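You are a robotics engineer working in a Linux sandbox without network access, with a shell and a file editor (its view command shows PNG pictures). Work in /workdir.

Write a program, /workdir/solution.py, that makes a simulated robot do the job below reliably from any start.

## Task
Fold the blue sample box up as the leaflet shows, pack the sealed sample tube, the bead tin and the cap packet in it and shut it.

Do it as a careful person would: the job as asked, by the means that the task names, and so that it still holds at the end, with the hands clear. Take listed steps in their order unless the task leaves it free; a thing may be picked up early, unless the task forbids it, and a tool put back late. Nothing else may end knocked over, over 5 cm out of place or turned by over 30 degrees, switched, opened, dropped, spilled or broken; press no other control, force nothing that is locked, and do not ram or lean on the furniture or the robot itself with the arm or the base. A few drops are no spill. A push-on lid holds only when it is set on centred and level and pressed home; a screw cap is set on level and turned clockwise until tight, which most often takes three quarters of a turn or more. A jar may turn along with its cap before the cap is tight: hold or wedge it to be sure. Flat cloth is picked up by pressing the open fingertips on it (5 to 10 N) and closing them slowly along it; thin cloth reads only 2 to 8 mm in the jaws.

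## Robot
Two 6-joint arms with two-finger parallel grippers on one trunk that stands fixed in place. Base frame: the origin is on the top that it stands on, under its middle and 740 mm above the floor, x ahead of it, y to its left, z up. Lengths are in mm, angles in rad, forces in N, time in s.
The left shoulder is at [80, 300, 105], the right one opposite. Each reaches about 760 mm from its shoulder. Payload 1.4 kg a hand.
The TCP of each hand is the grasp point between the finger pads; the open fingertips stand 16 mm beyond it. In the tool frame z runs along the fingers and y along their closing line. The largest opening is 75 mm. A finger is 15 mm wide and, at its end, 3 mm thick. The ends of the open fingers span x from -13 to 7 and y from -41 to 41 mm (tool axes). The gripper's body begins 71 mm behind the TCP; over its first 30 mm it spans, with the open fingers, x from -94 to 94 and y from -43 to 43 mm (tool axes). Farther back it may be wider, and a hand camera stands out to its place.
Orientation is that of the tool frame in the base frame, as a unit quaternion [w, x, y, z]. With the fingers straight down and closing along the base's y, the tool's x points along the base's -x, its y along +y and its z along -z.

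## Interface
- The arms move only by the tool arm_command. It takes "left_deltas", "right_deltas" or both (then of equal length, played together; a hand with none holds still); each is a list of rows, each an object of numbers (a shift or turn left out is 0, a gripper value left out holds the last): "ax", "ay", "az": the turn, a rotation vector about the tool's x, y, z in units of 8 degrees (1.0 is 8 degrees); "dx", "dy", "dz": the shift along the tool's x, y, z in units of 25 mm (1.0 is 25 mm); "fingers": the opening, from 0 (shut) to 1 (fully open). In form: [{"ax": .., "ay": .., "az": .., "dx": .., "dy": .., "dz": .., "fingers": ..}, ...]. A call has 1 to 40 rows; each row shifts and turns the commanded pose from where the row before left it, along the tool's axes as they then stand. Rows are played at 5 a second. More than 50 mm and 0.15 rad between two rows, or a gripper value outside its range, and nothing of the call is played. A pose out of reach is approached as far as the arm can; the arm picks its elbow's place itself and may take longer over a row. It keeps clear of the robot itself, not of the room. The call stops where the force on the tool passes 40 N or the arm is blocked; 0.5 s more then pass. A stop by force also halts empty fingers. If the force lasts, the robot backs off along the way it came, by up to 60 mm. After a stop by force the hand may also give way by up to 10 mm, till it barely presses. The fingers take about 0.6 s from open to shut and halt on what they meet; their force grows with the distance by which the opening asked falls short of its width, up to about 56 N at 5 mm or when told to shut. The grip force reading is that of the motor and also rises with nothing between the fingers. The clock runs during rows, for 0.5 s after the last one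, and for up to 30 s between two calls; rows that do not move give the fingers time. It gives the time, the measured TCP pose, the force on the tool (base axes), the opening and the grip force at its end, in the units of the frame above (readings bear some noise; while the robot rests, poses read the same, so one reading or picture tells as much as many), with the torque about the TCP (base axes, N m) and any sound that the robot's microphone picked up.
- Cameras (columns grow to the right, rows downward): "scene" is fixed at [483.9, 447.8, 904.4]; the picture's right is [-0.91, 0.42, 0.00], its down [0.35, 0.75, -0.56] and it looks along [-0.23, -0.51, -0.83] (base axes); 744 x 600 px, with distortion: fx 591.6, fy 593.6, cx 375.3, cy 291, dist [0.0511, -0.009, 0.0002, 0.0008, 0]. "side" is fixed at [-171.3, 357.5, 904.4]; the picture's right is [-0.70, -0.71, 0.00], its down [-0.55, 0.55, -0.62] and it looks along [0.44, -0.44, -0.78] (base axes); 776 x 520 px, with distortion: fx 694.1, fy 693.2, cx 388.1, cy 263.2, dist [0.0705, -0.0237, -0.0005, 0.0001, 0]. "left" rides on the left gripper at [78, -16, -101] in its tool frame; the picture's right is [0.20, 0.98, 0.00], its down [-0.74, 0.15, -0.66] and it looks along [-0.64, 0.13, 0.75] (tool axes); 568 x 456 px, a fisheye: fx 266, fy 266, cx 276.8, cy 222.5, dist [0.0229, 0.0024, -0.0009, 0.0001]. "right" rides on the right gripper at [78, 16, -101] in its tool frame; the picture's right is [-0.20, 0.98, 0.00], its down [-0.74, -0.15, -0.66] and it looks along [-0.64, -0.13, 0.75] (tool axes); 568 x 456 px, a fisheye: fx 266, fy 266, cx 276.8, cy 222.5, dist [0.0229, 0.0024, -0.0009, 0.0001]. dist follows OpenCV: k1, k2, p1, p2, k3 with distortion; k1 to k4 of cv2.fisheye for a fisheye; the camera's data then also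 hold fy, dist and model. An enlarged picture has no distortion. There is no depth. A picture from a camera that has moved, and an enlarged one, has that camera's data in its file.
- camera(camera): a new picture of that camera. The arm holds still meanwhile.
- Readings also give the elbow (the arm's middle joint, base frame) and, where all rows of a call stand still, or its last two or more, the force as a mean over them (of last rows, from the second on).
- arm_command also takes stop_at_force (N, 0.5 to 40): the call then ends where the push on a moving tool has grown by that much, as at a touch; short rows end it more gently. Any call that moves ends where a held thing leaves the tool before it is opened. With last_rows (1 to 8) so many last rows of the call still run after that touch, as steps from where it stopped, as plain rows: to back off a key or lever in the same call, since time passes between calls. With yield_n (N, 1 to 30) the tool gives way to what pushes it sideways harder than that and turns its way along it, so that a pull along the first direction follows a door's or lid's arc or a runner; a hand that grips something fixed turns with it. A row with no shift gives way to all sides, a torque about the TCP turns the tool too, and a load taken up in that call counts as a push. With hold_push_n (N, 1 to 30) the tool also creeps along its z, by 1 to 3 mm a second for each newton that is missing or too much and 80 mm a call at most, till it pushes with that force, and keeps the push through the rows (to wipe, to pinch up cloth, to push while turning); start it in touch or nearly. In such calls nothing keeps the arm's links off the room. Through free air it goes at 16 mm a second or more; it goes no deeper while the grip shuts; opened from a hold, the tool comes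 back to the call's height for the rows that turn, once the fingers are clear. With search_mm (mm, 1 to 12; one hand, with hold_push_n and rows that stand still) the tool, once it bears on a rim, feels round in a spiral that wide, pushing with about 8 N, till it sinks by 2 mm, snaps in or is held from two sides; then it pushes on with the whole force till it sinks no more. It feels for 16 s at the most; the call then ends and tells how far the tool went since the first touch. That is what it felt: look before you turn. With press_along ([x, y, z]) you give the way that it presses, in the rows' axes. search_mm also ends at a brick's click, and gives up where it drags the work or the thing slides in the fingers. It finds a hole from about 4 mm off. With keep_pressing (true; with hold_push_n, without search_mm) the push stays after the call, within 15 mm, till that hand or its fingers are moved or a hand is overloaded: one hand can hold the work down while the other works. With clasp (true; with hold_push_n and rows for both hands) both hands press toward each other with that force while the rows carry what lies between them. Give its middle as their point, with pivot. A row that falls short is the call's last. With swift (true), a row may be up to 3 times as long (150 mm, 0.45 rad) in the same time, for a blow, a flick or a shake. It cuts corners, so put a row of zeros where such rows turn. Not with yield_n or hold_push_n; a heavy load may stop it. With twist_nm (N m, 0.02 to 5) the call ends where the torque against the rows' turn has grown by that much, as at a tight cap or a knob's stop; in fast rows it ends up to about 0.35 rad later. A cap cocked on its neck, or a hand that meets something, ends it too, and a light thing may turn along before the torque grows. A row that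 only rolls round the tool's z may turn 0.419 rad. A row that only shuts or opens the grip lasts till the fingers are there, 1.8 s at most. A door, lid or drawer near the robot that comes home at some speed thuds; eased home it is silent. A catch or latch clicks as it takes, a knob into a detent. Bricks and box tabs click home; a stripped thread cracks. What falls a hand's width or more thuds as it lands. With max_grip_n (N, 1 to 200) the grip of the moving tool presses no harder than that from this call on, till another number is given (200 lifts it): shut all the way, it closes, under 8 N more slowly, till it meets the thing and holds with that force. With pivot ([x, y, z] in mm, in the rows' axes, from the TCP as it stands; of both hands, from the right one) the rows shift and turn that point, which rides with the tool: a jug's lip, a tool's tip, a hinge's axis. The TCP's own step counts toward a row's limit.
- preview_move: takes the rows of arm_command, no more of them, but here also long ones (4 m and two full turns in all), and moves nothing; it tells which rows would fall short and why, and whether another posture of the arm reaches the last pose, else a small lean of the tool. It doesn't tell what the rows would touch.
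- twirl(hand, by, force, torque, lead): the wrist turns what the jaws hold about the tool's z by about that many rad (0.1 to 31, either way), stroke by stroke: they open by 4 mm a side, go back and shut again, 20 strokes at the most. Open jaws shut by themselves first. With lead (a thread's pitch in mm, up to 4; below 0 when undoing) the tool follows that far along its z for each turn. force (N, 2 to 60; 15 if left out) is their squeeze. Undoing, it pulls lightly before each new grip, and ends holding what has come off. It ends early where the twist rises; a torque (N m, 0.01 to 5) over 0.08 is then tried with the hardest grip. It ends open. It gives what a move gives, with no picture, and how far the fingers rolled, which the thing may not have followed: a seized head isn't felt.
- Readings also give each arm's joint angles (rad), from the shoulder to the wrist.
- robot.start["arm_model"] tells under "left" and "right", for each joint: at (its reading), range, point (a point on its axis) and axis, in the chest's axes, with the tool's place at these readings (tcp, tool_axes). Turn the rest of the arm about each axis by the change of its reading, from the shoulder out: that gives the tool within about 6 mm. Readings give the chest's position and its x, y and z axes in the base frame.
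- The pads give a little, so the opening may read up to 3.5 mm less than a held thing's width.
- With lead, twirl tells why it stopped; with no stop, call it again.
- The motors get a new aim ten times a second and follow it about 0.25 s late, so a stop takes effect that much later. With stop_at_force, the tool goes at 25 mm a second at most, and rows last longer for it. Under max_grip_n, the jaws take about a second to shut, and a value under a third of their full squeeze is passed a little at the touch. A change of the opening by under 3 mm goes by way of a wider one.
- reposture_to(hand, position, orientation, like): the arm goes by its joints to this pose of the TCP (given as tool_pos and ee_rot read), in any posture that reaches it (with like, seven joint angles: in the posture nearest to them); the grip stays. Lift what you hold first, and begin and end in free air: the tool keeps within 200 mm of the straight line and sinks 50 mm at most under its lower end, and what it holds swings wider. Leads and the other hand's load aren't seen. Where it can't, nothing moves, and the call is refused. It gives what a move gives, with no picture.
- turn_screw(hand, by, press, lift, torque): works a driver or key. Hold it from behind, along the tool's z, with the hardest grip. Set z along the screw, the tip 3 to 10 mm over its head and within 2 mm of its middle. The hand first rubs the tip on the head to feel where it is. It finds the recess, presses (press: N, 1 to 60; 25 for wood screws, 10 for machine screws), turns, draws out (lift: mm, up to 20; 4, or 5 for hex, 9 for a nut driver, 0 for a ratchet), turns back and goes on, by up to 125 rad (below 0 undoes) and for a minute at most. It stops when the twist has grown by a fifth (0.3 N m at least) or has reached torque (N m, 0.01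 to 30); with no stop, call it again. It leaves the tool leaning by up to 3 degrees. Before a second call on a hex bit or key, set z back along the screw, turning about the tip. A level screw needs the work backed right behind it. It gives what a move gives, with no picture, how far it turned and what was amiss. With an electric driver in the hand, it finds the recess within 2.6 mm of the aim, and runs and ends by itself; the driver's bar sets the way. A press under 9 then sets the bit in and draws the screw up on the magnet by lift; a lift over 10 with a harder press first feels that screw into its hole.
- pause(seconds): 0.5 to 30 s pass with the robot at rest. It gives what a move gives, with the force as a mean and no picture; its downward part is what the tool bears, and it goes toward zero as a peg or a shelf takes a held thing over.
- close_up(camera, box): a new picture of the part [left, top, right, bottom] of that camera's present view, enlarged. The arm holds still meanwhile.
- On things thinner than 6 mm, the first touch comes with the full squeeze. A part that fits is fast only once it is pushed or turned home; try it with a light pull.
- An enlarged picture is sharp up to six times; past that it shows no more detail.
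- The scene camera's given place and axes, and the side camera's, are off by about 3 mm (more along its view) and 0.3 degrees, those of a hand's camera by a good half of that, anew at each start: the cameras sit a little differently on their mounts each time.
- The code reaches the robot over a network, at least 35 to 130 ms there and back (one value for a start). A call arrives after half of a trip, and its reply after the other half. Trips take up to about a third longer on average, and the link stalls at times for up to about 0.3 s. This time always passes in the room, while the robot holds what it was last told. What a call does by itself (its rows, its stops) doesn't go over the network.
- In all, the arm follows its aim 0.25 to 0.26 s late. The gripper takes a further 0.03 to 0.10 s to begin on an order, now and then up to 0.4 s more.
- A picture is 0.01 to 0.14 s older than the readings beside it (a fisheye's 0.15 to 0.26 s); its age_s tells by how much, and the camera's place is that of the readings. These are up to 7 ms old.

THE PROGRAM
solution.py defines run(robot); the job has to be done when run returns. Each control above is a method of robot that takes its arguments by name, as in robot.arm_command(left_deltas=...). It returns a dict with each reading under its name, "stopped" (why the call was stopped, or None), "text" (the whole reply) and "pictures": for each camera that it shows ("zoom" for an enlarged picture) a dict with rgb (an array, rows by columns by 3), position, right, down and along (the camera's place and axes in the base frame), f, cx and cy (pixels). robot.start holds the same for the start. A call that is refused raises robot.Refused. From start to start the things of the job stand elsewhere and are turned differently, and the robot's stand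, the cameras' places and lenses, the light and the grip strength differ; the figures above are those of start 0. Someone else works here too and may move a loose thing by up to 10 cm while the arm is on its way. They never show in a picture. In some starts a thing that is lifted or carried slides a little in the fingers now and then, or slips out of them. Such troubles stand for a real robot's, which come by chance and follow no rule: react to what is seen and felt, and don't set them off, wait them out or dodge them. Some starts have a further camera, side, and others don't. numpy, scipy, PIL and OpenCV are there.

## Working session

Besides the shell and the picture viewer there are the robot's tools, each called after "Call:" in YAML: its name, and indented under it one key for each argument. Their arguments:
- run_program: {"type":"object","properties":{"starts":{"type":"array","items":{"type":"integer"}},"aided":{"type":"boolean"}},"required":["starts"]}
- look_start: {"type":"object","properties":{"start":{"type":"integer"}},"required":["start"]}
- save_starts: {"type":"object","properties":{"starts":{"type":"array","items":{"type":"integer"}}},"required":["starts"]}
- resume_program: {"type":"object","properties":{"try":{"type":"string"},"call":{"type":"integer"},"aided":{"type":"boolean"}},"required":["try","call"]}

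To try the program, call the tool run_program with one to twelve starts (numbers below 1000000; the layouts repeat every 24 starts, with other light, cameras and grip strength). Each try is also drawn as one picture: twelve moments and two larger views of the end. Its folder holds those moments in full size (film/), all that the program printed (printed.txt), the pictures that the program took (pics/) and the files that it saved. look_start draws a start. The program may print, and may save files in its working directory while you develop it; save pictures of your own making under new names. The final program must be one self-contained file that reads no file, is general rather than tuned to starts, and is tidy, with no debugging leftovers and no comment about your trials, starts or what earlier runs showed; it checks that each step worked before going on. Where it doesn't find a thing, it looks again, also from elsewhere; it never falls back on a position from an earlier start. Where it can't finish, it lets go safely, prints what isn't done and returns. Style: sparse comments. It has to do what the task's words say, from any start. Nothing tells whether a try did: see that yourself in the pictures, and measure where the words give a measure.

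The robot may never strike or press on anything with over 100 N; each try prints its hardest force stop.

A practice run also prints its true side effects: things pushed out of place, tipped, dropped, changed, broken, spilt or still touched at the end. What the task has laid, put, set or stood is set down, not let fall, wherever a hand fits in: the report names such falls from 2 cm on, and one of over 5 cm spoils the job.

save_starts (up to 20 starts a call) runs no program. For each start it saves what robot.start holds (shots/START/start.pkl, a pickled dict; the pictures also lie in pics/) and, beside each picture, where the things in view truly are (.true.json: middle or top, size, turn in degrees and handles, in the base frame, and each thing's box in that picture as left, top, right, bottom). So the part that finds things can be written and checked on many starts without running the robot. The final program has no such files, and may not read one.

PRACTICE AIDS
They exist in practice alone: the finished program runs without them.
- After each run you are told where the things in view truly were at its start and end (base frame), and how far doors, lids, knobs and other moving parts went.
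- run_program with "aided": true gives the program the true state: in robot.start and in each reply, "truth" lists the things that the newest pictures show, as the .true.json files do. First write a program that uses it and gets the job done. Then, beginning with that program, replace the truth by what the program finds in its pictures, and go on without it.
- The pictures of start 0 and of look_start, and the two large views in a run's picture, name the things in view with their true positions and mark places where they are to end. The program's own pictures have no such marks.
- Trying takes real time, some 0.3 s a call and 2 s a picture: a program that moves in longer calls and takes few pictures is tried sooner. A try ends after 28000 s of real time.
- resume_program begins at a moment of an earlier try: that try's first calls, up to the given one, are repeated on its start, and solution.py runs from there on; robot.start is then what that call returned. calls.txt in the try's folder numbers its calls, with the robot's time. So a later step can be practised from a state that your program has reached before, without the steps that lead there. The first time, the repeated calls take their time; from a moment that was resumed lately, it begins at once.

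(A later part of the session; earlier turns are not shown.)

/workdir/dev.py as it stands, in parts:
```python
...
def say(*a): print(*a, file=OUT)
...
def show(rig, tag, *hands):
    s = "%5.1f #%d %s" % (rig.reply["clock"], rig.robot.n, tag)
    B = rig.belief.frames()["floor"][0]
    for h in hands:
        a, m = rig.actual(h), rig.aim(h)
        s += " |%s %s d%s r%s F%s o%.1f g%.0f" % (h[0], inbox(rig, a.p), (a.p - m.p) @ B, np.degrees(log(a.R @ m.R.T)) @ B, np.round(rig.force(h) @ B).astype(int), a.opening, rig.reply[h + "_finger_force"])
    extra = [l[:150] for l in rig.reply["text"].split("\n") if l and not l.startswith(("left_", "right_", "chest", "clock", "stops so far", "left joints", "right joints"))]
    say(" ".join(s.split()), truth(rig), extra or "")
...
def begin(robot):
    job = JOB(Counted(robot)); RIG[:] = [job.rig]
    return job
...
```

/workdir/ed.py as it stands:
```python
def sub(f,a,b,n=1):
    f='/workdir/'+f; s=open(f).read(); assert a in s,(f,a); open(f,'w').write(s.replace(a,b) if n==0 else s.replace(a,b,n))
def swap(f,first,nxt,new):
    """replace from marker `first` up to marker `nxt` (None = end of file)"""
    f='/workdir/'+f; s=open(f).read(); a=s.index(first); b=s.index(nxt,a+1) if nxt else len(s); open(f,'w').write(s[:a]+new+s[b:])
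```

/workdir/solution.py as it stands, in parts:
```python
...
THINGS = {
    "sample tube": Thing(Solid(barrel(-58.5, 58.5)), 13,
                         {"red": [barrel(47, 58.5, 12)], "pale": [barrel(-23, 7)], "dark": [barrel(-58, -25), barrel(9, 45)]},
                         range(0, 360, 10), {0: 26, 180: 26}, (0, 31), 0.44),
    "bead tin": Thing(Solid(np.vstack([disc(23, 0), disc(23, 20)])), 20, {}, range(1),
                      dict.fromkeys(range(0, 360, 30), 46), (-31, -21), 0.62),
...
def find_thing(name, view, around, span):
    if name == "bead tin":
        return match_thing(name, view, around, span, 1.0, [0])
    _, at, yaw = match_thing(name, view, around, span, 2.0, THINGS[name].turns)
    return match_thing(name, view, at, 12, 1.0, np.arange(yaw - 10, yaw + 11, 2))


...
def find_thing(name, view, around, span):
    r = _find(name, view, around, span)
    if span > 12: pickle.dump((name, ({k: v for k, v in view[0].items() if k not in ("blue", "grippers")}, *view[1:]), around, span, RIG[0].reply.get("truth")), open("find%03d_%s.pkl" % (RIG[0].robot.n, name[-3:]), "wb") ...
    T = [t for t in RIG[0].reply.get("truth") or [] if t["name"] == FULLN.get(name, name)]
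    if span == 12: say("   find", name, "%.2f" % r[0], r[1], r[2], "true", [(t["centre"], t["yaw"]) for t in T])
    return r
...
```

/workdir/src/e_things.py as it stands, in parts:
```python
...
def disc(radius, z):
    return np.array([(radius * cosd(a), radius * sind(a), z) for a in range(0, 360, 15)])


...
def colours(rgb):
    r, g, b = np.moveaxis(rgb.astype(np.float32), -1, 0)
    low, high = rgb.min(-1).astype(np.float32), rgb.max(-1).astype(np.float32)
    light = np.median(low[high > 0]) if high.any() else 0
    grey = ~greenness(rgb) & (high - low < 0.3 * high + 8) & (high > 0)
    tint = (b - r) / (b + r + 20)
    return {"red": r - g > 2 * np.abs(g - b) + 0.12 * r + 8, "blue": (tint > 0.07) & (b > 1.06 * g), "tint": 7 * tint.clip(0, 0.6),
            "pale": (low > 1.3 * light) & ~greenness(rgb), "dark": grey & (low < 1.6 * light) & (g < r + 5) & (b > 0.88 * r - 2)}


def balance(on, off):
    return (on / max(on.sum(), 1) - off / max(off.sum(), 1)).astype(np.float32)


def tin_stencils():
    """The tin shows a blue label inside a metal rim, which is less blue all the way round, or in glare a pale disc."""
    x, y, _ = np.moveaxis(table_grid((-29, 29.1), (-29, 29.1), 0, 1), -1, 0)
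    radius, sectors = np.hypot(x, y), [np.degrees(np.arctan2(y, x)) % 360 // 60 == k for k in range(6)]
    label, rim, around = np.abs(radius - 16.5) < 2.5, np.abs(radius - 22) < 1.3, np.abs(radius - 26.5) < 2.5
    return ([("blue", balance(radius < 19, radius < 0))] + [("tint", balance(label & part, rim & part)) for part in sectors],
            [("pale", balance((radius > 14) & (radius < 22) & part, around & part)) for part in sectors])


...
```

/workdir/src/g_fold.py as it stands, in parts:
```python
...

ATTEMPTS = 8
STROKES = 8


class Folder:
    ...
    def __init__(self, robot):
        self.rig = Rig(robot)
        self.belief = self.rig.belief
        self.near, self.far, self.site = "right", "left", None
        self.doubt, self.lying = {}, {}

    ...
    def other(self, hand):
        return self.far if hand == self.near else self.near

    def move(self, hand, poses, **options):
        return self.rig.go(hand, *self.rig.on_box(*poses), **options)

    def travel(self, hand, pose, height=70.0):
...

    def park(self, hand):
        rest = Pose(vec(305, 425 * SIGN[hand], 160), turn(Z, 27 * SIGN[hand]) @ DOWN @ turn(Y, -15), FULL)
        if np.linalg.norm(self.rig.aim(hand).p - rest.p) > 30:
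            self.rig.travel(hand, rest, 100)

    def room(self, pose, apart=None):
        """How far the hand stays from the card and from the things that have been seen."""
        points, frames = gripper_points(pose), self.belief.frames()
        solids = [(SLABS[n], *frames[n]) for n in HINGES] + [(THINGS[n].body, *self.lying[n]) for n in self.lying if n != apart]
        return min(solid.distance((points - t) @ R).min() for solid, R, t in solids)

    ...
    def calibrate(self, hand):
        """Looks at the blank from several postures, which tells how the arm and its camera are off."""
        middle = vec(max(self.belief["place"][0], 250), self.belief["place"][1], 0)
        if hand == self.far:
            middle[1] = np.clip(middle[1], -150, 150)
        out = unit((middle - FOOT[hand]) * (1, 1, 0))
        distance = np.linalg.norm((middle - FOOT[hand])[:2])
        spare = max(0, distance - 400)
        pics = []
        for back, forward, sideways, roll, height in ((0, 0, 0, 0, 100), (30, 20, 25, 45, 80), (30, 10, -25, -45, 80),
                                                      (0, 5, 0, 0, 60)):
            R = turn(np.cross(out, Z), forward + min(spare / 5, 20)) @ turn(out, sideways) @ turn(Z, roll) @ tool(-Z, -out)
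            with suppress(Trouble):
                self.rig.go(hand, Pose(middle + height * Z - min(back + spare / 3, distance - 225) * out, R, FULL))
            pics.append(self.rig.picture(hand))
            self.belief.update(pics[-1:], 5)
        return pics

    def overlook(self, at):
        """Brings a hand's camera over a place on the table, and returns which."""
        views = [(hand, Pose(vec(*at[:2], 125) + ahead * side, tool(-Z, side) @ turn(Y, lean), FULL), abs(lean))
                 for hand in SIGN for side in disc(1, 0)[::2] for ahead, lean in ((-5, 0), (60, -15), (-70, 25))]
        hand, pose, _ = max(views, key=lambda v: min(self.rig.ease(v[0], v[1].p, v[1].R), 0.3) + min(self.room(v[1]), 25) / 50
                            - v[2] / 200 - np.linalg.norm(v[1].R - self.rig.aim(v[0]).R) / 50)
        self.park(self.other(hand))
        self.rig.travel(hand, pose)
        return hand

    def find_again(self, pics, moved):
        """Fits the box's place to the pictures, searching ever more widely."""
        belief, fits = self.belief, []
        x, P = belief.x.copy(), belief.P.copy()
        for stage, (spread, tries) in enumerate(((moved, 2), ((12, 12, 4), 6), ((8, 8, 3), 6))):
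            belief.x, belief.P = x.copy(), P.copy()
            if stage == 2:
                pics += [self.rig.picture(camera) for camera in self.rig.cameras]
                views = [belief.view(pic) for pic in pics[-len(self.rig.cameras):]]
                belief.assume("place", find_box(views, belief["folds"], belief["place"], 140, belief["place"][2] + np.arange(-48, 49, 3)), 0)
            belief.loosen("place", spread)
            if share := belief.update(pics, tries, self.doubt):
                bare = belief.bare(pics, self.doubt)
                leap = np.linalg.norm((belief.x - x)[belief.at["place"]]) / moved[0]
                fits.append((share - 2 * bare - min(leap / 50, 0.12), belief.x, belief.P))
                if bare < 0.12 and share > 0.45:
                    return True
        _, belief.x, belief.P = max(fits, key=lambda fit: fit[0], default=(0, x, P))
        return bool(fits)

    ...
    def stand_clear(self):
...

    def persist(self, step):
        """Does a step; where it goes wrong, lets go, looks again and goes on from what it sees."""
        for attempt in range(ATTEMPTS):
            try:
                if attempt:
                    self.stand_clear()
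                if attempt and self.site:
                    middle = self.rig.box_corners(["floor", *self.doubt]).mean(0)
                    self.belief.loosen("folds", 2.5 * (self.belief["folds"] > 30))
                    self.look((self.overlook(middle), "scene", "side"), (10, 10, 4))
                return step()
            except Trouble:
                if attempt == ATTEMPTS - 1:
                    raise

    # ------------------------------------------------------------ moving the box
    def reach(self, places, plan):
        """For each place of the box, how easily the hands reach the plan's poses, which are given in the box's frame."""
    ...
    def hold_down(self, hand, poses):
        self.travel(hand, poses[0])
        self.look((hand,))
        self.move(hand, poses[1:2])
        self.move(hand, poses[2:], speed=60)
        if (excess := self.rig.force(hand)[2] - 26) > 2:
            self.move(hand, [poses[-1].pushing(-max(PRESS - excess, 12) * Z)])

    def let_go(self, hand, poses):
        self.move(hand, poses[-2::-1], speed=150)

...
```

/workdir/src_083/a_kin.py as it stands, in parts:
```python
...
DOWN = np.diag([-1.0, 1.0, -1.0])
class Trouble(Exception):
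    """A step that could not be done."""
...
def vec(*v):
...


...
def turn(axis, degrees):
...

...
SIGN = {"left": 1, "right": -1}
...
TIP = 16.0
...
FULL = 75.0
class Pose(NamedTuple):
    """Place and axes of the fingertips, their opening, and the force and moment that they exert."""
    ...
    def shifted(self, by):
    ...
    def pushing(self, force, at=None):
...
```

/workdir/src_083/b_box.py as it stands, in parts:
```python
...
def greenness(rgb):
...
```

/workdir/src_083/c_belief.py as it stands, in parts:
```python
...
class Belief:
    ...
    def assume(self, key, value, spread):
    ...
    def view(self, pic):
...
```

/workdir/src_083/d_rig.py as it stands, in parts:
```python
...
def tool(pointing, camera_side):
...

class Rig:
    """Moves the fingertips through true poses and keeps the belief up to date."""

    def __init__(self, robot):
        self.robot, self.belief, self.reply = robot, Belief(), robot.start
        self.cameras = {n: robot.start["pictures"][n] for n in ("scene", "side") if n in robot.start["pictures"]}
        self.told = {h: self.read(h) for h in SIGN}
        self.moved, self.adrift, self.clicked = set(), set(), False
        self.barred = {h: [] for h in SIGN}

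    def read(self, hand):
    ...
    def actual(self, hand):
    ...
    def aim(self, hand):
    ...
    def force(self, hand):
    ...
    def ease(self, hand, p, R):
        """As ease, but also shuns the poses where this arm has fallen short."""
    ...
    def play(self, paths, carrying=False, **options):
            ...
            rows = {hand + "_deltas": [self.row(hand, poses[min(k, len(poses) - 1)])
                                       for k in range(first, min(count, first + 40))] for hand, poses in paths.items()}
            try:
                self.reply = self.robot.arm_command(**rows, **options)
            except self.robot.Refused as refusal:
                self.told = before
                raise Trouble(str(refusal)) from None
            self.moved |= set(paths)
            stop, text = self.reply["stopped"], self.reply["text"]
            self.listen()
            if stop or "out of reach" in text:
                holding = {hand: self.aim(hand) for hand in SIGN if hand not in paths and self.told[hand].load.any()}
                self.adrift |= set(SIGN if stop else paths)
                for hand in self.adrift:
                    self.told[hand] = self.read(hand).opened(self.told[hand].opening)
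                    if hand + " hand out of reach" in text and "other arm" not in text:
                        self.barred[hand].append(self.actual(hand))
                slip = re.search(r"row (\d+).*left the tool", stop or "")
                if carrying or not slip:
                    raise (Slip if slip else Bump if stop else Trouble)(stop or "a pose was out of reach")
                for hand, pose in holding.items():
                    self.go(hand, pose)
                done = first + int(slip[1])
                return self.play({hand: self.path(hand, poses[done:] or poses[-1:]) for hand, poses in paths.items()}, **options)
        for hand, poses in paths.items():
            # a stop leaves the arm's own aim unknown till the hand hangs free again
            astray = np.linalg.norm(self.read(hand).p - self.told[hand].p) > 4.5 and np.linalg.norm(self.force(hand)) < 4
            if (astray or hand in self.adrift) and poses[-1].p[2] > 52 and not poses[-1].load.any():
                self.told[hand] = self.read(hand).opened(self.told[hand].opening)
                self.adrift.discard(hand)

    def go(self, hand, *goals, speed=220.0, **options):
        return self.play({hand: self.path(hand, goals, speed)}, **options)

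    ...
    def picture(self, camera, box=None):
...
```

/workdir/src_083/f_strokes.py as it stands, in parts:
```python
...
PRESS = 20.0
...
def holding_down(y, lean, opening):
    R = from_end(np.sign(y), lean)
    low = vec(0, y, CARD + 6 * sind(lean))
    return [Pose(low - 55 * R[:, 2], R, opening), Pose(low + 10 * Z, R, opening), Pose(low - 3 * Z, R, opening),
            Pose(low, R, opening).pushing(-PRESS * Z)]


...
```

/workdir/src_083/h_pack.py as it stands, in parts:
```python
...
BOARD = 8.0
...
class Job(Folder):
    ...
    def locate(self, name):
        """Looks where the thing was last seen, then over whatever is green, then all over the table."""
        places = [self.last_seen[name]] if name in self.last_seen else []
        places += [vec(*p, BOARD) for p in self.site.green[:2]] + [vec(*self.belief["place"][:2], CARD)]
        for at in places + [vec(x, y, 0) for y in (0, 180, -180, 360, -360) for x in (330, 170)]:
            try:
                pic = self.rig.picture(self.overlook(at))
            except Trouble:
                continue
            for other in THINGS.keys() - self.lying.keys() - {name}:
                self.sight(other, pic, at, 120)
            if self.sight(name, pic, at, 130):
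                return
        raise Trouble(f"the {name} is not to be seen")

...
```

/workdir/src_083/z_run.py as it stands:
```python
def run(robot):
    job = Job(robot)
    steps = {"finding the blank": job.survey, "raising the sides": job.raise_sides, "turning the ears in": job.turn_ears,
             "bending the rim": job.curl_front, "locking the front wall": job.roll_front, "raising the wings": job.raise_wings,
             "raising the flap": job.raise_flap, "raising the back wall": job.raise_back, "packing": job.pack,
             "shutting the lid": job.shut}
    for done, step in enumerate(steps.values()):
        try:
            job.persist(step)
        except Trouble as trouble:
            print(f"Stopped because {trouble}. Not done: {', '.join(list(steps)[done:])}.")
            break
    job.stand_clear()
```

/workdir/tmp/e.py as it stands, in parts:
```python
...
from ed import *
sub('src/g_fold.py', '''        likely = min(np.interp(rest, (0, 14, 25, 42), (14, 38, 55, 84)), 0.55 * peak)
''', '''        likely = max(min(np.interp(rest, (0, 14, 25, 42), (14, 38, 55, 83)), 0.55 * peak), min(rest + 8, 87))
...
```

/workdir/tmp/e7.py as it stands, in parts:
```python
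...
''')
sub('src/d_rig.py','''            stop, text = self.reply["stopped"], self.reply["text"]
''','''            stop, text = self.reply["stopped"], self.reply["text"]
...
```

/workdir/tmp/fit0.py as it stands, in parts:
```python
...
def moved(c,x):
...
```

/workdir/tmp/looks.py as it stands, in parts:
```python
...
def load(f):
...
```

```bash
cd /workdir && grep -n "^PRESS" src/*.py && python - <<'E'
from ed import *
F='src/e_things.py'
sub(F,'''    tint = (b - r) / (b + r + 20)
''','''    tint, pale = (b - r) / (b + r + 20), (low > 1.3 * light) & ~greenness(rgb)
''')
sub(F,'''            "pale": (low > 1.3 * light) & ~greenness(rgb), "dark":''','''            "pale": pale, "white": pale & (b > 0.92 * r), "dark":''')
sub(F,'''[("pale", balance((radius > 14)''','''[("white", balance((radius > 14)''')
sub(F,'or in glare a pale disc','or in glare a white disc')

F='src/d_rig.py'
sub(F,'''            if stop or "out of reach" in text:
''','''            if not stop and "out of reach" in text and first + 40 >= count and all(map(self.arrived, paths, paths.values())):
                self.adrift |= set(paths)
            elif stop or "out of reach" in text:
''')
sub(F,'''            if (astray or hand in self.adrift) and poses[-1].p[2] > 52 and not poses[-1].load.any():
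''','''            if (astray or hand in self.adrift) and aloft(poses[-1]):
''')
sub(F,'''class Rig:
''','''def aloft(pose):
    return pose.p[2] > 52 and not pose.load.any()


class Rig:
''')
sub(F,'''    def go(self, hand, *goals''','''    def arrived(self, hand, poses):
        """In free air it does no harm to fall a little short."""
        return aloft(poses[-1]) and np.linalg.norm(self.actual(hand).p - poses[-1].p) < 14

    def swing(self, hand, goal):
        """Lets the robot find a way by its joints, for a hand that is hemmed in by the robot itself."""
        x, y, z, w = Rotation.from_matrix(goal.R).as_quat().tolist()
        with suppress(self.robot.Refused):
            self.reply = self.robot.reposture_to(hand=hand, position=(goal.p - TIP * goal.R[:, 2]).tolist(), orientation=[w, x, y, z],
                                                 like=list(self.robot.start[hand + "_joint angles"]))
            self.told[hand] = self.read(hand)
            self.moved.add(hand)

    def go(self, hand, *goals''')

F='src/g_fold.py'
sub(F,'ATTEMPTS = 8\nSTROKES = 8\n','''ATTEMPTS = 10
STROKES = 8
REST = {hand: Pose(vec(305, 425 * s, 160), turn(Z, 27 * s) @ DOWN @ turn(Y, -15), FULL) for hand, s in SIGN.items()}
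''')
sub(F,'self.doubt, self.lying = {}, {}','self.doubt, self.lying, self.outlook = {}, {}, REST["left"]')
swap(F,'    def park(self, hand):','    def room(','''    def parked(self, hand):
        return np.linalg.norm(self.rig.aim(hand).p - REST[hand].p) < 30

    def park(self, hand):
        if not self.parked(hand):
            self.rig.travel(hand, REST[hand], 100)

''')
swap(F,'    def overlook(self, at):','    def find_again(','''    def overlook(self, at):
        """Brings a hand's camera over a place on the table, from another side than just before, and returns which."""
        views = []
        for hand, side, (ahead, lean) in product(SIGN, disc(1, 0)[::2], ((-5, 0), (60, -15), (-70, 25))):
            pose = Pose(vec(*at[:2], 125) + ahead * side, tool(-Z, side) @ turn(Y, lean), FULL)
            stale = np.linalg.norm(pose.p - self.outlook.p) < 140 and pose.R[:, 1] @ self.outlook.R[:, 1] > 0.6
            if (margin := self.rig.ease(hand, pose.p, pose.R)) > 0.02:
                views.append((min(margin, 0.3) + min(self.room(pose), 25) / 50 - abs(lean) / 200 - 0.15 * stale
                              - np.linalg.norm(pose.R - self.rig.aim(hand).R) / 50, hand, pose))
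        if not views:
            raise Trouble("neither hand gets a view of the place")
        _, hand, self.outlook = max(views, key=lambda view: view[0])
        self.park(self.other(hand))
        self.rig.travel(hand, self.outlook)
        return hand

''')
sub(F,'''            with suppress(Trouble):
                self.park(hand)

''','''            with suppress(Trouble):
                self.park(hand)
        for hand in SIGN:
            if not self.parked(hand) and self.rig.actual(hand).p[2] > 95:
                self.rig.swing(hand, REST[hand])

''')
swap(F,'''        self.move(hand, poses[2:], speed=60)
''','    def let_go(','''        self.move(hand, [poses[2], poses[3].pushing(-14 * Z)], speed=60)
        self.move(hand, [poses[3].pushing(-np.clip(14 + 0.85 * (25 - self.rig.force(hand)[2]), 9, 27) * Z)])

''')
F='src/h_pack.py'
sub(F,'places = [self.last_seen[name]] if name in self.last_seen else []','places = [self.last_seen[name]] * 2 if name in self.last_seen else []')
sub(F,'places += [vec(*p, BOARD) for p in self.site.green[:2]] +','places += [vec(*p, BOARD) for p in self.site.green[:1] + self.site.green[:2]] +')
E
grep -n "PRESS" src/*.py; grep -h -A1 "hold_down:1562" runs/08[0-2]*/out.txt | head -0; python - <<'E'
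import pickle,glob
s=pickle.load(open(sorted(glob.glob('/workdir/shots/*/start.pkl'))[0],'rb')); print([k for k in s]); print(s.get('left_joint angles'), s.get('left_joint_angles'))
E
```

```text
src/f_strokes.py:7:PRESS = 20.0
src/f_strokes.py:7:PRESS = 20.0
src/f_strokes.py:23:        self.press, self.sink = PRESS, 0.0
src/f_strokes.py:101:            Pose(low, R, opening).pushing(-PRESS * Z)]
src/g_fold.py:303:                    crease.press = PRESS
src/g_fold.py:480:        poses = [top.shifted(z * Z) for z in (35, 10, -3)] + [top.pushing(-PRESS * Z)]
['stopped', 'text', 'clock', 'left_tool_pos', 'left_ee_rot', 'left_force', 'left_ft_torque', 'left_opening', 'left_finger_force', 'left_joint angles', 'left_elbow', 'right_tool_pos', 'right_ee_rot', 'right_force', 'right_ft_torque', 'right_opening', 'right_finger_force', 'right_joint angles', 'right_elbow', 'chest position', 'chest axes', 'pictures', 'arm_model']
[0.005, 0.436, 0.0, 1.248, 1.457, 1.567, 0.005] None
```

```bash
cd /workdir && python - <<'E'
from ed import *
sub('src/g_fold.py','0.85 * (25 - self','0.85 * (24 - self')
sub('src/f_strokes.py','''Pose(low - 3 * Z, R, opening),
            Pose(low, R, opening).pushing(-PRESS * Z)]''','''Pose(low - 3 * Z, R, opening), Pose(low, R, opening)]''')
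sub('src/g_fold.py','poses = [top.shifted(z * Z) for z in (35, 10, -3)] + [top.pushing(-PRESS * Z)]','poses = [top.shifted(z * Z) for z in (35, 10, -3, 0)]')
E
sed -n 95,102p src/f_strokes.py
cat > exp/g2.py <<'E'
def run(robot):
    job = begin(robot); rig = job.rig
    rig.belief.assume("place", (600, 0, 0), 1)
    job.park("right")
    import json
    d = json.load(open("/workdir/runs/083_start123/pics/581_left.json"))
    C = np.array([d["right"], d["down"], d["along"]]).T
    T = np.array([[0.2, 0.98, 0], [-0.74, 0.15, -0.66], [-0.64, 0.13, 0.75]]).T
    R = Rotation.from_matrix(C @ T.T).as_matrix()
    p = vec(*d["position"]) - R @ vec(78, -16, -101) + 16 * R[:, 2]
    say("goal", p, R, rig.ease("left", p, R))
    with suppress(Trouble):
        rig.travel("left", Pose(p, R, FULL))
    rig.picture("side")
    job.stand_clear()
    show(rig, "end", "left", "right")
    say(job.parked("left"), rig.actual("left").p)
    rig.go("left", Pose(vec(300, 200, 150), DOWN, FULL))
    rig.swing("left", REST["left"]); show(rig, "swung", "left"); say(rig.actual("left").p, rig.reply["text"])
    rig.go("left", Pose(vec(300, 200, 150), DOWN, FULL))
E
./build.sh exp/g2.py
```

```text
def holding_down(y, lean, opening):
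    R = from_end(np.sign(y), lean)
    low = vec(0, y, CARD + 6 * sind(lean))
    return [Pose(low - 55 * R[:, 2], R, opening), Pose(low + 10 * Z, R, opening), Pose(low - 3 * Z, R, opening), Pose(low, R, opening)]
```

Call:
run_program:
  starts: [123]
  aided: true

```text
start 123: the program ran to its end; ended at 21 s after 7 calls; force stops 0; side effects: none; picture: runs/085_start123/film.png
truly, at the start (base frame, mm): blue sample box middle [65.0, 150.0, 2.0], turned -93.0 degrees; sealed sample tube middle [206.0, -123.0, 21.0], turned -94.0 degrees; blue sample box inside top [66.0, 150.0, 3.0], turned -93.0 degrees; bead tin middle [115.0, -75.0, 18.0], turned -94.0 degrees; cap packet middle [109.0, -158.0, 18.0], turned -90.0 degrees; box leaflet middle [510.0, 190.0, 133.0], turned -103.0 degrees; blue sample box left lid wing middle [249.0, 232.0, 2.0], turned to 0.0 degrees (shut 90.0, open 0.0); blue sample box lid flap middle [321.0, 135.0, 2.0], turned to 0.0 degrees (shut 90.0, open 0.0); blue sample box lid middle [241.0, 140.0, 2.0], turned to 0.0 degrees (shut 90.0, open 0.0); blue sample box left back ear middle [161.0, 248.0, 2.0], turned to 0.0 degrees (shut 90.0, open 0.0); short black tube middle [421.0, -580.0, 63.0], turned -90.0 degrees; short black tube middle [363.0, -580.0, 63.0], turned -90.0 degrees; short black tube middle [305.0, -580.0, 63.0], turned -90.0 degrees; blue sample box back wall middle [155.0, 145.0, 2.0], turned to -0.0 degrees (shut 90.0, open 0.0); blue sample box right lid wing middle [238.0, 47.0, 2.0], turned to 0.0 degrees (shut 90.0, open 0.0); sample board middle [157.0, -119.0, 7.0], turned -94.0 degrees
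truly, at the end (base frame, mm): blue sample box middle [65.0, 150.0, 2.0], turned -93.0 degrees; sealed sample tube middle [206.0, -123.0, 21.0], turned -94.0 degrees; blue sample box inside top [66.0, 150.0, 3.0], turned -93.0 degrees; bead tin middle [115.0, -75.0, 18.0], turned -94.0 degrees; cap packet middle [109.0, -158.0, 18.0], turned -90.0 degrees; blue sample box left lid wing middle [249.0, 232.0, 2.0], turned to 0.0 degrees (shut 90.0, open 0.0); blue sample box lid flap middle [321.0, 135.0, 2.0], turned to 0.0 degrees (shut 90.0, open 0.0); blue sample box lid middle [241.0, 140.0, 2.0], turned to 0.0 degrees (shut 90.0, open 0.0); short black tube middle [305.0, -580.0, 63.0], turned -90.0 degrees; short silver tube middle [247.0, -580.0, 63.0], turned -90.0 degrees; short black tube middle [363.0, -580.0, 63.0], turned -90.0 degrees; box leaflet middle [510.0, 190.0, 133.0], turned -103.0 degrees; blue sample box left back ear middle [161.0, 248.0, 2.0], turned to 0.0 degrees (shut 90.0, open 0.0); short black tube middle [189.0, -580.0, 63.0], turned -90.0 degrees; blue sample box back wall middle [155.0, 145.0, 2.0], turned to -0.0 degrees (shut 90.0, open 0.0); short black tube middle [421.0, -580.0, 63.0], turned -90.0 degrees
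truly, parts that move: blue sample box left lid wing turns from 90 (shut) to 0 (open) degrees: 0 at the start, 0 to 0 on the way, 0 at the end; blue sample box lid flap turns from 90 (shut) to 0 (open) degrees: 0 at the start, 0 to 0 on the way, 0 at the end; blue sample box lid turns from 90 (shut) to 0 (open) degrees: 0 at the start, 0 to 0 on the way, 0 at the end; blue sample box left back ear turns from 90 (shut) to 0 (open) degrees: 0 at the start, 0 to 0 on the way, 0 at the end; blue sample box back wall turns from 90 (shut) to 0 (open) degrees: -0 at the start, -0 to -0 on the way, -0 at the end; blue sample box right lid wing turns from 90 (shut) to 0 (open) degrees: 0 at the start, 0 to 0 on the way, 0 at the end; filler carriage slides from 0 (shut) to 407 (open) mm: 0 at the start, 0 to 0 on the way, 0 at the end; blue sample box right front ear turns from 90 (shut) to 0 (open) degrees: -0 at the start, -0 to -0 on the way, -0 at the end
```

```bash
cd /workdir && cut -c1-330 runs/085_start123/out.txt
```

```text
2.0 #1 park:1259 |r [-295.4 -423.7 158.7] d[-0.4 1.3 -1.3] r[ 0.1 0.1 -0.1] F[1 0 0] o75.0 g0 box 65 150 -93 z2 t0  
goal [-139.5  -83.   135.1] [[-0.7  0.5 -0.5]
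 [ 0.6  0.8 -0.1]
 [ 0.4 -0.3 -0.9]] -0.4244588106978604
9.4 #2 run:2100 |l [-741.1 -82.2 134.3] d[-1.6 0.9 -0.8] r[-0.1 -0.3 0.3] F[0 0 0] o75.0 g0  
16.2 #4 park:1259 |l [-294.9 428. 158.1] d[ 0.1 3. -1.9] r[-0. -0.1 0.1] F[ 0 -1 0] o75.0 g0  
16.2 #4 end |l [-294.9 428. 158.1] d[ 0.1 3. -1.9] r[-0. -0.1 0.1] F[ 0 -1 0] o75.0 g0 |r [-295.8 -423.5 159. ] d[-0.8 1.5 -1. ] r[ 0. -0. -0.1] F[1 0 0] o75.0 g0  
True [305.1 428.  158.1]
18.0 #5 run:2105 |l [-300.6 197.3 151.2] d[-0.6 -2.7 1.2] r[ 0.3 -0. -0.2] F[ 0 0 -1] o75.0 g0  
19.3 #6 swung |l [-296.8 424.5 156.4] d[0. 0. 0.] r[0. 0. 0.] F[0 0 1] o75.0 g0  
[303.2 424.5 156.4] clock: 19.3
left_tool_pos: [300.9, 423.3, 174.8]
left_ee_rot: [0.126, -0.232, 0.964, 0.031]
left_force: [0.3, 0.0, 1.2]
left_ft_torque: [0.01, -0.02, 0.05]
left_opening: 75.0
left_finger_force: 0.0
left_joint angles: [-0.471, -0.061, 0.0, 1.674, 1.269, 1.573, -0.002]
left_elbow: [63.0, 301.9, 369.0]
right_tool_pos: [301.8, -421.9, 177.1]
right_ee_rot: [0.134, 0.231, 0.963, -0.032]
right_force: [0.5, -0.2, 0.4]
right_ft_torque: [0.0, -0.03, -0.02]
right_opening: 75.0
right_finger_force: 0.0
right_joint angles: [-0.468, -0.073, 0.0, 1.676, 1.262, 1.571, 0.003]
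right_elbow: [60.9, -300.1, 368.1]
chest position: [-0.1, 0.1, 105.1]
chest axes: [[1.0, 0.0001, 0.0], [-0.0001, 1.0, 0.0], [0.0, 0.0, 1.0]]
21.0 #7 run:2107 |l [-299.2 200. 148. ] d[ 0.8 0. -2. ] r[ 0. -0.4 -0.1] F[-1 0 -1] o75.0 g0  
```

```bash
cd /workdir && python - <<'E'
from ed import *
F='src/d_rig.py'
sub(F,'''            stop, text = self.reply["stopped"], self.reply["text"]
''','''            stop, short = self.reply["stopped"], " ".join(re.findall(".*out of reach.*", self.reply["text"]))
''')
sub(F,'''if not stop and "out of reach" in text and first''','''if short and not stop and first''')
sub(F,'''elif stop or "out of reach" in text:''','''elif stop or short:''')
sub(F,'''" hand out of reach" in text and "other arm" not in text:''','''" hand out of reach" in short and "other arm" not in short:''')
sub(F,'''(stop or "a pose was out of reach")''','''(stop or short)''')
sub('src/g_fold.py','''            except Trouble:
                if attempt == ATTEMPTS - 1:
                    raise
''','''            except Trouble as trouble:
                if attempt == ATTEMPTS - 1:
                    raise
                print(f"Letting go to look again: {trouble}")
''')
sub('src/z_run.py','''print(f"Stopped because {trouble}. Not done''','''print(f"Giving up: {trouble}\\nNot done''')
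E
sed -n '/def play/,/def swing/p' src/d_rig.py; cat src/[a-z]_*.py > solution.py && python -m py_compile solution.py && rm -rf src_086 && cp -r src src_086 && python -m pyflakes solution.py 2>&1 | head; python - <<'E'
exec(open('/workdir/solution.py').read())
import json
f='/workdir/runs/083_start123/pics/573_right'; d=json.load(open(f+'.json')); d['rgb']=cv2.imread(f+'.png')[...,::-1].copy(); d['camera']='right'
v=(d,vec(*d['position']),np.array([d['right'],d['down'],d['along']]).T)
for n in THINGS: print(n,find_thing(n,v,vec(292,-50,0),130))
E
```

```text
    def play(self, paths, carrying=False, **options):
        """Plays lists of poses, one for each hand. Card that slips out of the fingers ends it only if it is carried."""
        count = max(map(len, paths.values()))
        for first in range(0, count, 40):
            before = dict(self.told)
            rows = {hand + "_deltas": [self.row(hand, poses[min(k, len(poses) - 1)])
                                       for k in range(first, min(count, first + 40))] for hand, poses in paths.items()}
            try:
                self.reply = self.robot.arm_command(**rows, **options)
            except self.robot.Refused as refusal:
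                self.told = before
                raise Trouble(str(refusal)) from None
            self.moved |= set(paths)
            stop, short = self.reply["stopped"], " ".join(re.findall(".*out of reach.*", self.reply["text"]))
            self.listen()
            if short and not stop and first + 40 >= count and all(map(self.arrived, paths, paths.values())):
                self.adrift |= set(paths)
            elif stop or short:
                holding = {hand: self.aim(hand) for hand in SIGN if hand not in paths and self.told[hand].load.any()}
                self.adrift |= set(SIGN if stop else paths)
                for hand in self.adrift:
                    self.told[hand] = self.read(hand).opened(self.told[hand].opening)
                    if hand + " hand out of reach" in short and "other arm" not in short:
                        self.barred[hand].append(self.actual(hand))
                slip = re.search(r"row (\d+).*left the tool", stop or "")
                if carrying or not slip:
                    raise (Slip if slip else Bump if stop else Trouble)(stop or short)
                for hand, pose in holding.items():
                    self.go(hand, pose)
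                done = first + int(slip[1])
                return self.play({hand: self.path(hand, poses[done:] or poses[-1:]) for hand, poses in paths.items()}, **options)
        for hand, poses in paths.items():
            # a stop leaves the arm's own aim unknown till the hand hangs free again
            astray = np.linalg.norm(self.read(hand).p - self.told[hand].p) > 4.5 and np.linalg.norm(self.force(hand)) < 4
            if (astray or hand in self.adrift) and aloft(poses[-1]):
                self.told[hand] = self.read(hand).opened(self.told[hand].opening)
                self.adrift.discard(hand)

    def arrived(self, hand, poses):
        """In free air it does no harm to fall a little short."""
        return aloft(poses[-1]) and np.linalg.norm(self.actual(hand).p - poses[-1].p) < 14

    def swing(self, hand, goal):
python3.13: No module named pyflakes
sample tube (0.07925324141979218, array([380.,  77.,   0.]), np.int64(110))
bead tin (0.8885893821716309, array([288., -50.,   0.]), 0)
cap packet (0.0, array([ 354., -148.,    0.]), np.int64(40))
```

Call:
run_program:
  starts: [109,112,113,114,115,117,118,119,121,122,125,126]

```text
start 109: the program ran to its end; ended at 936 s after 506 calls; force stops 3, the hardest at 40 N; side effects: none; picture: runs/086_start109/film.png
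truly, at the start (base frame, mm): blue sample box middle [197.0, -170.0, 2.0], turned 104.0 degrees; sealed sample tube middle [194.0, 58.0, 21.0], turned -166.0 degrees; blue sample box inside top [195.0, -171.0, 3.0], turned 104.0 degrees; bead tin middle [213.0, 160.0, 18.0], turned -166.0 degrees; cap packet middle [131.0, 140.0, 18.0], turned -162.0 degrees; blue sample box left front ear middle [312.0, -248.0, 2.0], turned to -0.0 degrees (shut 90.0, open 0.0); blue sample box inner wall middle [333.0, -137.0, 2.0], turned to 0.0 degrees (shut 90.0, open 0.0); blue sample box left side middle [222.0, -270.0, 2.0], turned to 0.0 degrees (shut 90.0, open 0.0); blue sample box wall top middle [309.0, -142.0, 2.0], turned to -0.0 degrees (shut 90.0, open 0.0); blue sample box front wall middle [285.0, -148.0, 2.0], turned to -0.0 degrees (shut 90.0, open 0.0); blue sample box left back ear middle [134.0, -292.0, 2.0], turned to 0.0 degrees (shut 90.0, open 0.0); blue sample box right front ear middle [262.0, -48.0, 2.0], turned to -0.0 degrees (shut 90.0, open 0.0); sample board middle [182.0, 106.0, 7.0], turned -166.0 degrees; blue sample box back wall middle [109.0, -192.0, 2.0], turned to -0.0 degrees (shut 90.0, open 0.0); blue sample box right side middle [172.0, -70.0, 2.0], turned to 0.0 degrees (shut 90.0, open 0.0); green wiping cloth middle [242.0, -618.0, 19.0], its own corners [[267.0, -687.0, 1.0], [330.0, -607.0, 19.0], [292.0, -580.0, 19.0], [179.0, -700.0, 1.0]], 28% lying open
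truly, at the end (base frame, mm): blue sample box middle [335.0, -82.0, 2.0], turned 179.0 degrees; blue sample box inside top [335.0, -84.0, 3.0], turned 179.0 degrees; green wiping cloth middle [242.0, -618.0, 19.0], its own corners [[267.0, -687.0, 1.0], [330.0, -607.0, 19.0], [292.0, -580.0, 19.0], [179.0, -700.0, 1.0]], 28% lying open; short black tube middle [111.0, 580.0, 63.0], turned 90.0 degrees; blue sample box back wall middle [334.0, -152.0, 23.0], turned to 87.5 degrees (shut 90.0, open 0.0); blue sample box right back ear middle [277.0, -146.0, 23.0], turned to 89.8 degrees (shut 90.0, open 0.0); short silver tube middle [53.0, 580.0, 63.0], turned 90.0 degrees; blue sample box left back ear middle [391.0, -149.0, 23.0], turned to 89.8 degrees (shut 90.0, open 0.0); blue sample box lid middle [335.0, -89.0, 41.0], turned to 95.3 degrees (shut 90.0, open 0.0); blue sample box right lid wing middle [258.0, -85.0, 25.0], turned to 88.9 degrees (shut 90.0, open 0.0); blue sample box right side middle [254.0, -80.0, 23.0], turned to 89.6 degrees (shut 90.0, open 0.0); sample board middle [182.0, 106.0, 7.0], turned -166.0 degrees; yellow wiping cloth middle [8.0, -614.0, 16.0], its own corners [[98.0, -596.0, 12.0], [63.0, -522.0, 1.0], [-35.0, -532.0, 2.0], [-19.0, -714.0, 1.0]], 36% lying open; blue sample box left lid wing middle [411.0, -89.0, 25.0], turned to 95.7 degrees (shut 90.0, open 0.0); blue sample box left side middle [417.0, -84.0, 23.0], turned to 89.6 degrees (shut 90.0, open 0.0); short black tube middle [-63.0, 580.0, 63.0], turned 90.0 degrees
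truly, parts that move: blue sample box left front ear turns from 90 (shut) to 0 (open) degrees: -0 at the start, -24.3 to 150.2 on the way, 89.5 at the end; blue sample box inner wall turns from 90 (shut) to 0 (open) degrees: 0 at the start, -1.2 to 109.8 on the way, 91.5 at the end; blue sample box left side turns from 90 (shut) to 0 (open) degrees: 0 at the start, 0 to 145.9 on the way, 89.6 at the end; blue sample box wall top turns from 90 (shut) to 0 (open) degrees: -0 at the start, -0.1 to 142.7 on the way, 89.1 at the end; blue sample box front wall turns from 90 (shut) to 0 (open) degrees: -0 at the start, -0.2 to 98.3 on the way, 89.4 at the end; blue sample box left back ear turns from 90 (shut) to 0 (open) degrees: 0 at the start, -24.4 to 162.5 on the way, 89.8 at the end; blue sample box right front ear turns from 90 (shut) to 0 (open) degrees: -0 at the start, -27 to 150.5 on the way, 89.5 at the end; blue sample box back wall turns from 90 (shut) to 0 (open) degrees: -0 at the start, -0.2 to 90.6 on the way, 87.5 at the end
Letting go to look again: stopped in row 3 (left hand): the force on the tool passed its limit at 40 N (the readings are from after the stop); the commanded pose is now the measured one
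Letting go to look again: stopped in row 3 (left hand): the force on the tool passed its limit at 40 N (the readings are from after the stop); the commanded pose is now the measured one

start 112: the program ran to its end; ended at 903 s after 510 calls; force stops 2, the hardest at 40 N; side effects: none; picture: runs/086_start112/film.png
truly, at the start (base frame, mm): blue sample box middle [168.0, -97.0, 2.0], turned -178.0 degrees; sealed sample tube middle [272.0, 406.0, 21.0], turned 23.0 degrees; blue sample box inside top [168.0, -98.0, 3.0], turned -178.0 degrees; bead tin middle [270.0, 301.0, 18.0], turned 23.0 degrees; cap packet middle [348.0, 334.0, 18.0], turned 27.0 degrees; sample board middle [292.0, 359.0, 7.0], turned 23.0 degrees; blue sample box left lid wing middle [268.0, -272.0, 2.0], turned to 0.0 degrees (shut 90.0, open 0.0); blue sample box left back ear middle [274.0, -183.0, 2.0], turned to 0.0 degrees (shut 90.0, open 0.0); blue sample box lid middle [175.0, -273.0, 2.0], turned to 0.0 degrees (shut 90.0, open 0.0); blue sample box lid flap middle [178.0, -354.0, 2.0], turned to 0.0 degrees (shut 90.0, open 0.0); blue sample box left side middle [271.0, -92.0, 2.0], turned to 0.0 degrees (shut 90.0, open 0.0); blue sample box back wall middle [172.0, -187.0, 2.0], turned to -0.0 degrees (shut 90.0, open 0.0); green wiping cloth middle [242.0, -518.0, 19.0], its own corners [[267.0, -587.0, 1.0], [330.0, -507.0, 19.0], [292.0, -480.0, 19.0], [179.0, -600.0, 1.0]], 28% lying open; blue sample box right lid wing middle [82.0, -279.0, 2.0], turned to 0.0 degrees (shut 90.0, open 0.0); blue sample box left front ear middle [267.0, 0.0, 2.0], turned to -0.0 degrees (shut 90.0, open 0.0); blue sample box inner wall middle [162.0, 43.0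, 2.0], turned to 0.0 degrees (shut 90.0, open 0.0)
truly, at the end (base frame, mm): blue sample box middle [308.0, -86.0, 2.0], turned 179.0 degrees; sealed sample tube middle [310.0, -116.0, 16.0], turned -1.0 degrees; blue sample box inside top [308.0, -87.0, 3.0], turned 179.0 degrees; bead tin middle [340.0, -65.0, 13.0], turned -129.0 degrees; cap packet middle [275.0, -63.0, 13.0], turned -92.0 degrees; sample board middle [292.0, 359.0, 7.0], turned 23.0 degrees; green wiping cloth middle [242.0, -518.0, 19.0], its own corners [[267.0, -587.0, 1.0], [330.0, -507.0, 19.0], [292.0, -480.0, 19.0], [179.0, -600.0, 1.0]], 28% lying open; blue sample box back wall middle [306.0, -156.0, 23.0], turned to 87.2 degrees (shut 90.0, open 0.0); blue sample box right back ear middle [249.0, -150.0, 23.0], turned to 89.6 degrees (shut 90.0, open 0.0); blue sample box left back ear middle [363.0, -153.0, 23.0], turned to 89.6 degrees (shut 90.0, open 0.0); yellow wiping cloth middle [8.0, -514.0, 16.0], its own corners [[98.0, -496.0, 12.0], [63.0, -422.0, 1.0], [-35.0, -432.0, 2.0], [-19.0, -614.0, 1.0]], 36% lying open; short black tube middle [111.0, 680.0, 63.0], turned 90.0 degrees; blue sample box lid middle [308.0, -93.0, 43.0], turned to 94.2 degrees (shut 90.0, open 0.0); blue sample box right lid wing middle [232.0, -89.0, 27.0], turned to 93.9 degrees (shut 90.0, open 0.0); blue sample box left lid wing middle [383.0, -92.0, 27.0], turned to 95.2 degrees (shut 90.0, open 0.0); short silver tube middle [53.0, 680.0, 63.0], turned 90.0 degrees
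truly, parts that move: blue sample box left lid wing turns from 90 (shut) to 0 (open) degrees: 0 at the start, 0 to 164.7 on the way, 95.2 at the end; blue sample box left back ear turns from 90 (shut) to 0 (open) degrees: 0 at the start, -20.9 to 159 on the way, 89.6 at the end; blue sample box lid turns from 90 (shut) to 0 (open) degrees: 0 at the start, -0.2 to 94.2 on the way, 94.2 at the end; blue sample box lid flap turns from 90 (shut) to 0 (open) degrees: 0 at the start, 0 to 98.4 on the way, 85.4 at the end; blue sample box left side turns from 90 (shut) to 0 (open) degrees: 0 at the start, 0 to 143.6 on the way, 89.3 at the end; blue sample box back wall turns from 90 (shut) to 0 (open) degrees: -0 at the start, -0.5 to 90.6 on the way, 87.2 at the end; blue sample box right lid wing turns from 90 (shut) to 0 (open) degrees: 0 at the start, 0 to 162 on the way, 93.9 at the end; blue sample box left front ear turns from 90 (shut) to 0 (open) degrees: -0 at the start, -20.9 to 146.6 on the way, 89.5 at the end
Letting go to look again: the panel wing+ does not stay up

start 113: the program ran to its end; ended at 888 s after 457 calls; force stops 1, the hardest at 40 N; side effects: none; picture: runs/086_start113/film.png
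truly, at the start (base frame, mm): blue sample box middle [221.0, -198.0, 2.0], turned -155.0 degrees; sealed sample tube middle [272.0, 154.0, 21.0], turned -95.0 degrees; blue sample box inside top [222.0, -200.0, 3.0], turned -155.0 degrees; bead tin middle [180.0, 203.0, 18.0], turned -95.0 degrees; cap packet middle [173.0, 120.0, 18.0], turned -91.0 degrees; blue sample box left lid wing middle [381.0, -321.0, 2.0], turned to 0.0 degrees (shut 90.0, open 0.0); blue sample box left back ear middle [352.0, -236.0, 2.0], turned to 0.0 degrees (shut 90.0, open 0.0); blue sample box lid middle [296.0, -358.0, 2.0], turned to 0.0 degrees (shut 90.0, open 0.0); blue sample box back wall middle [260.0, -280.0, 2.0], turned to -0.0 degrees (shut 90.0, open 0.0); blue sample box lid flap middle [331.0, -431.0, 2.0], turned to 0.0 degrees (shut 90.0, open 0.0); blue sample box left side middle [314.0, -154.0, 2.0], turned to 0.0 degrees (shut 90.0, open 0.0); blue sample box right lid wing middle [213.0, -400.0, 2.0], turned to 0.0 degrees (shut 90.0, open 0.0); sample board middle [221.0, 158.0, 7.0], turned -95.0 degrees; blue sample box right back ear middle [166.0, -324.0, 2.0], turned to 0.0 degrees (shut 90.0, open 0.0); blue sample box left front ear middle [275.0, -70.0, 2.0], turned to -0.0 degrees (shut 90.0, open 0.0); blue sample box right side middle [128.0, -242.0, 2.0], turned to 0.0 degrees (shut 90.0, open 0.0)
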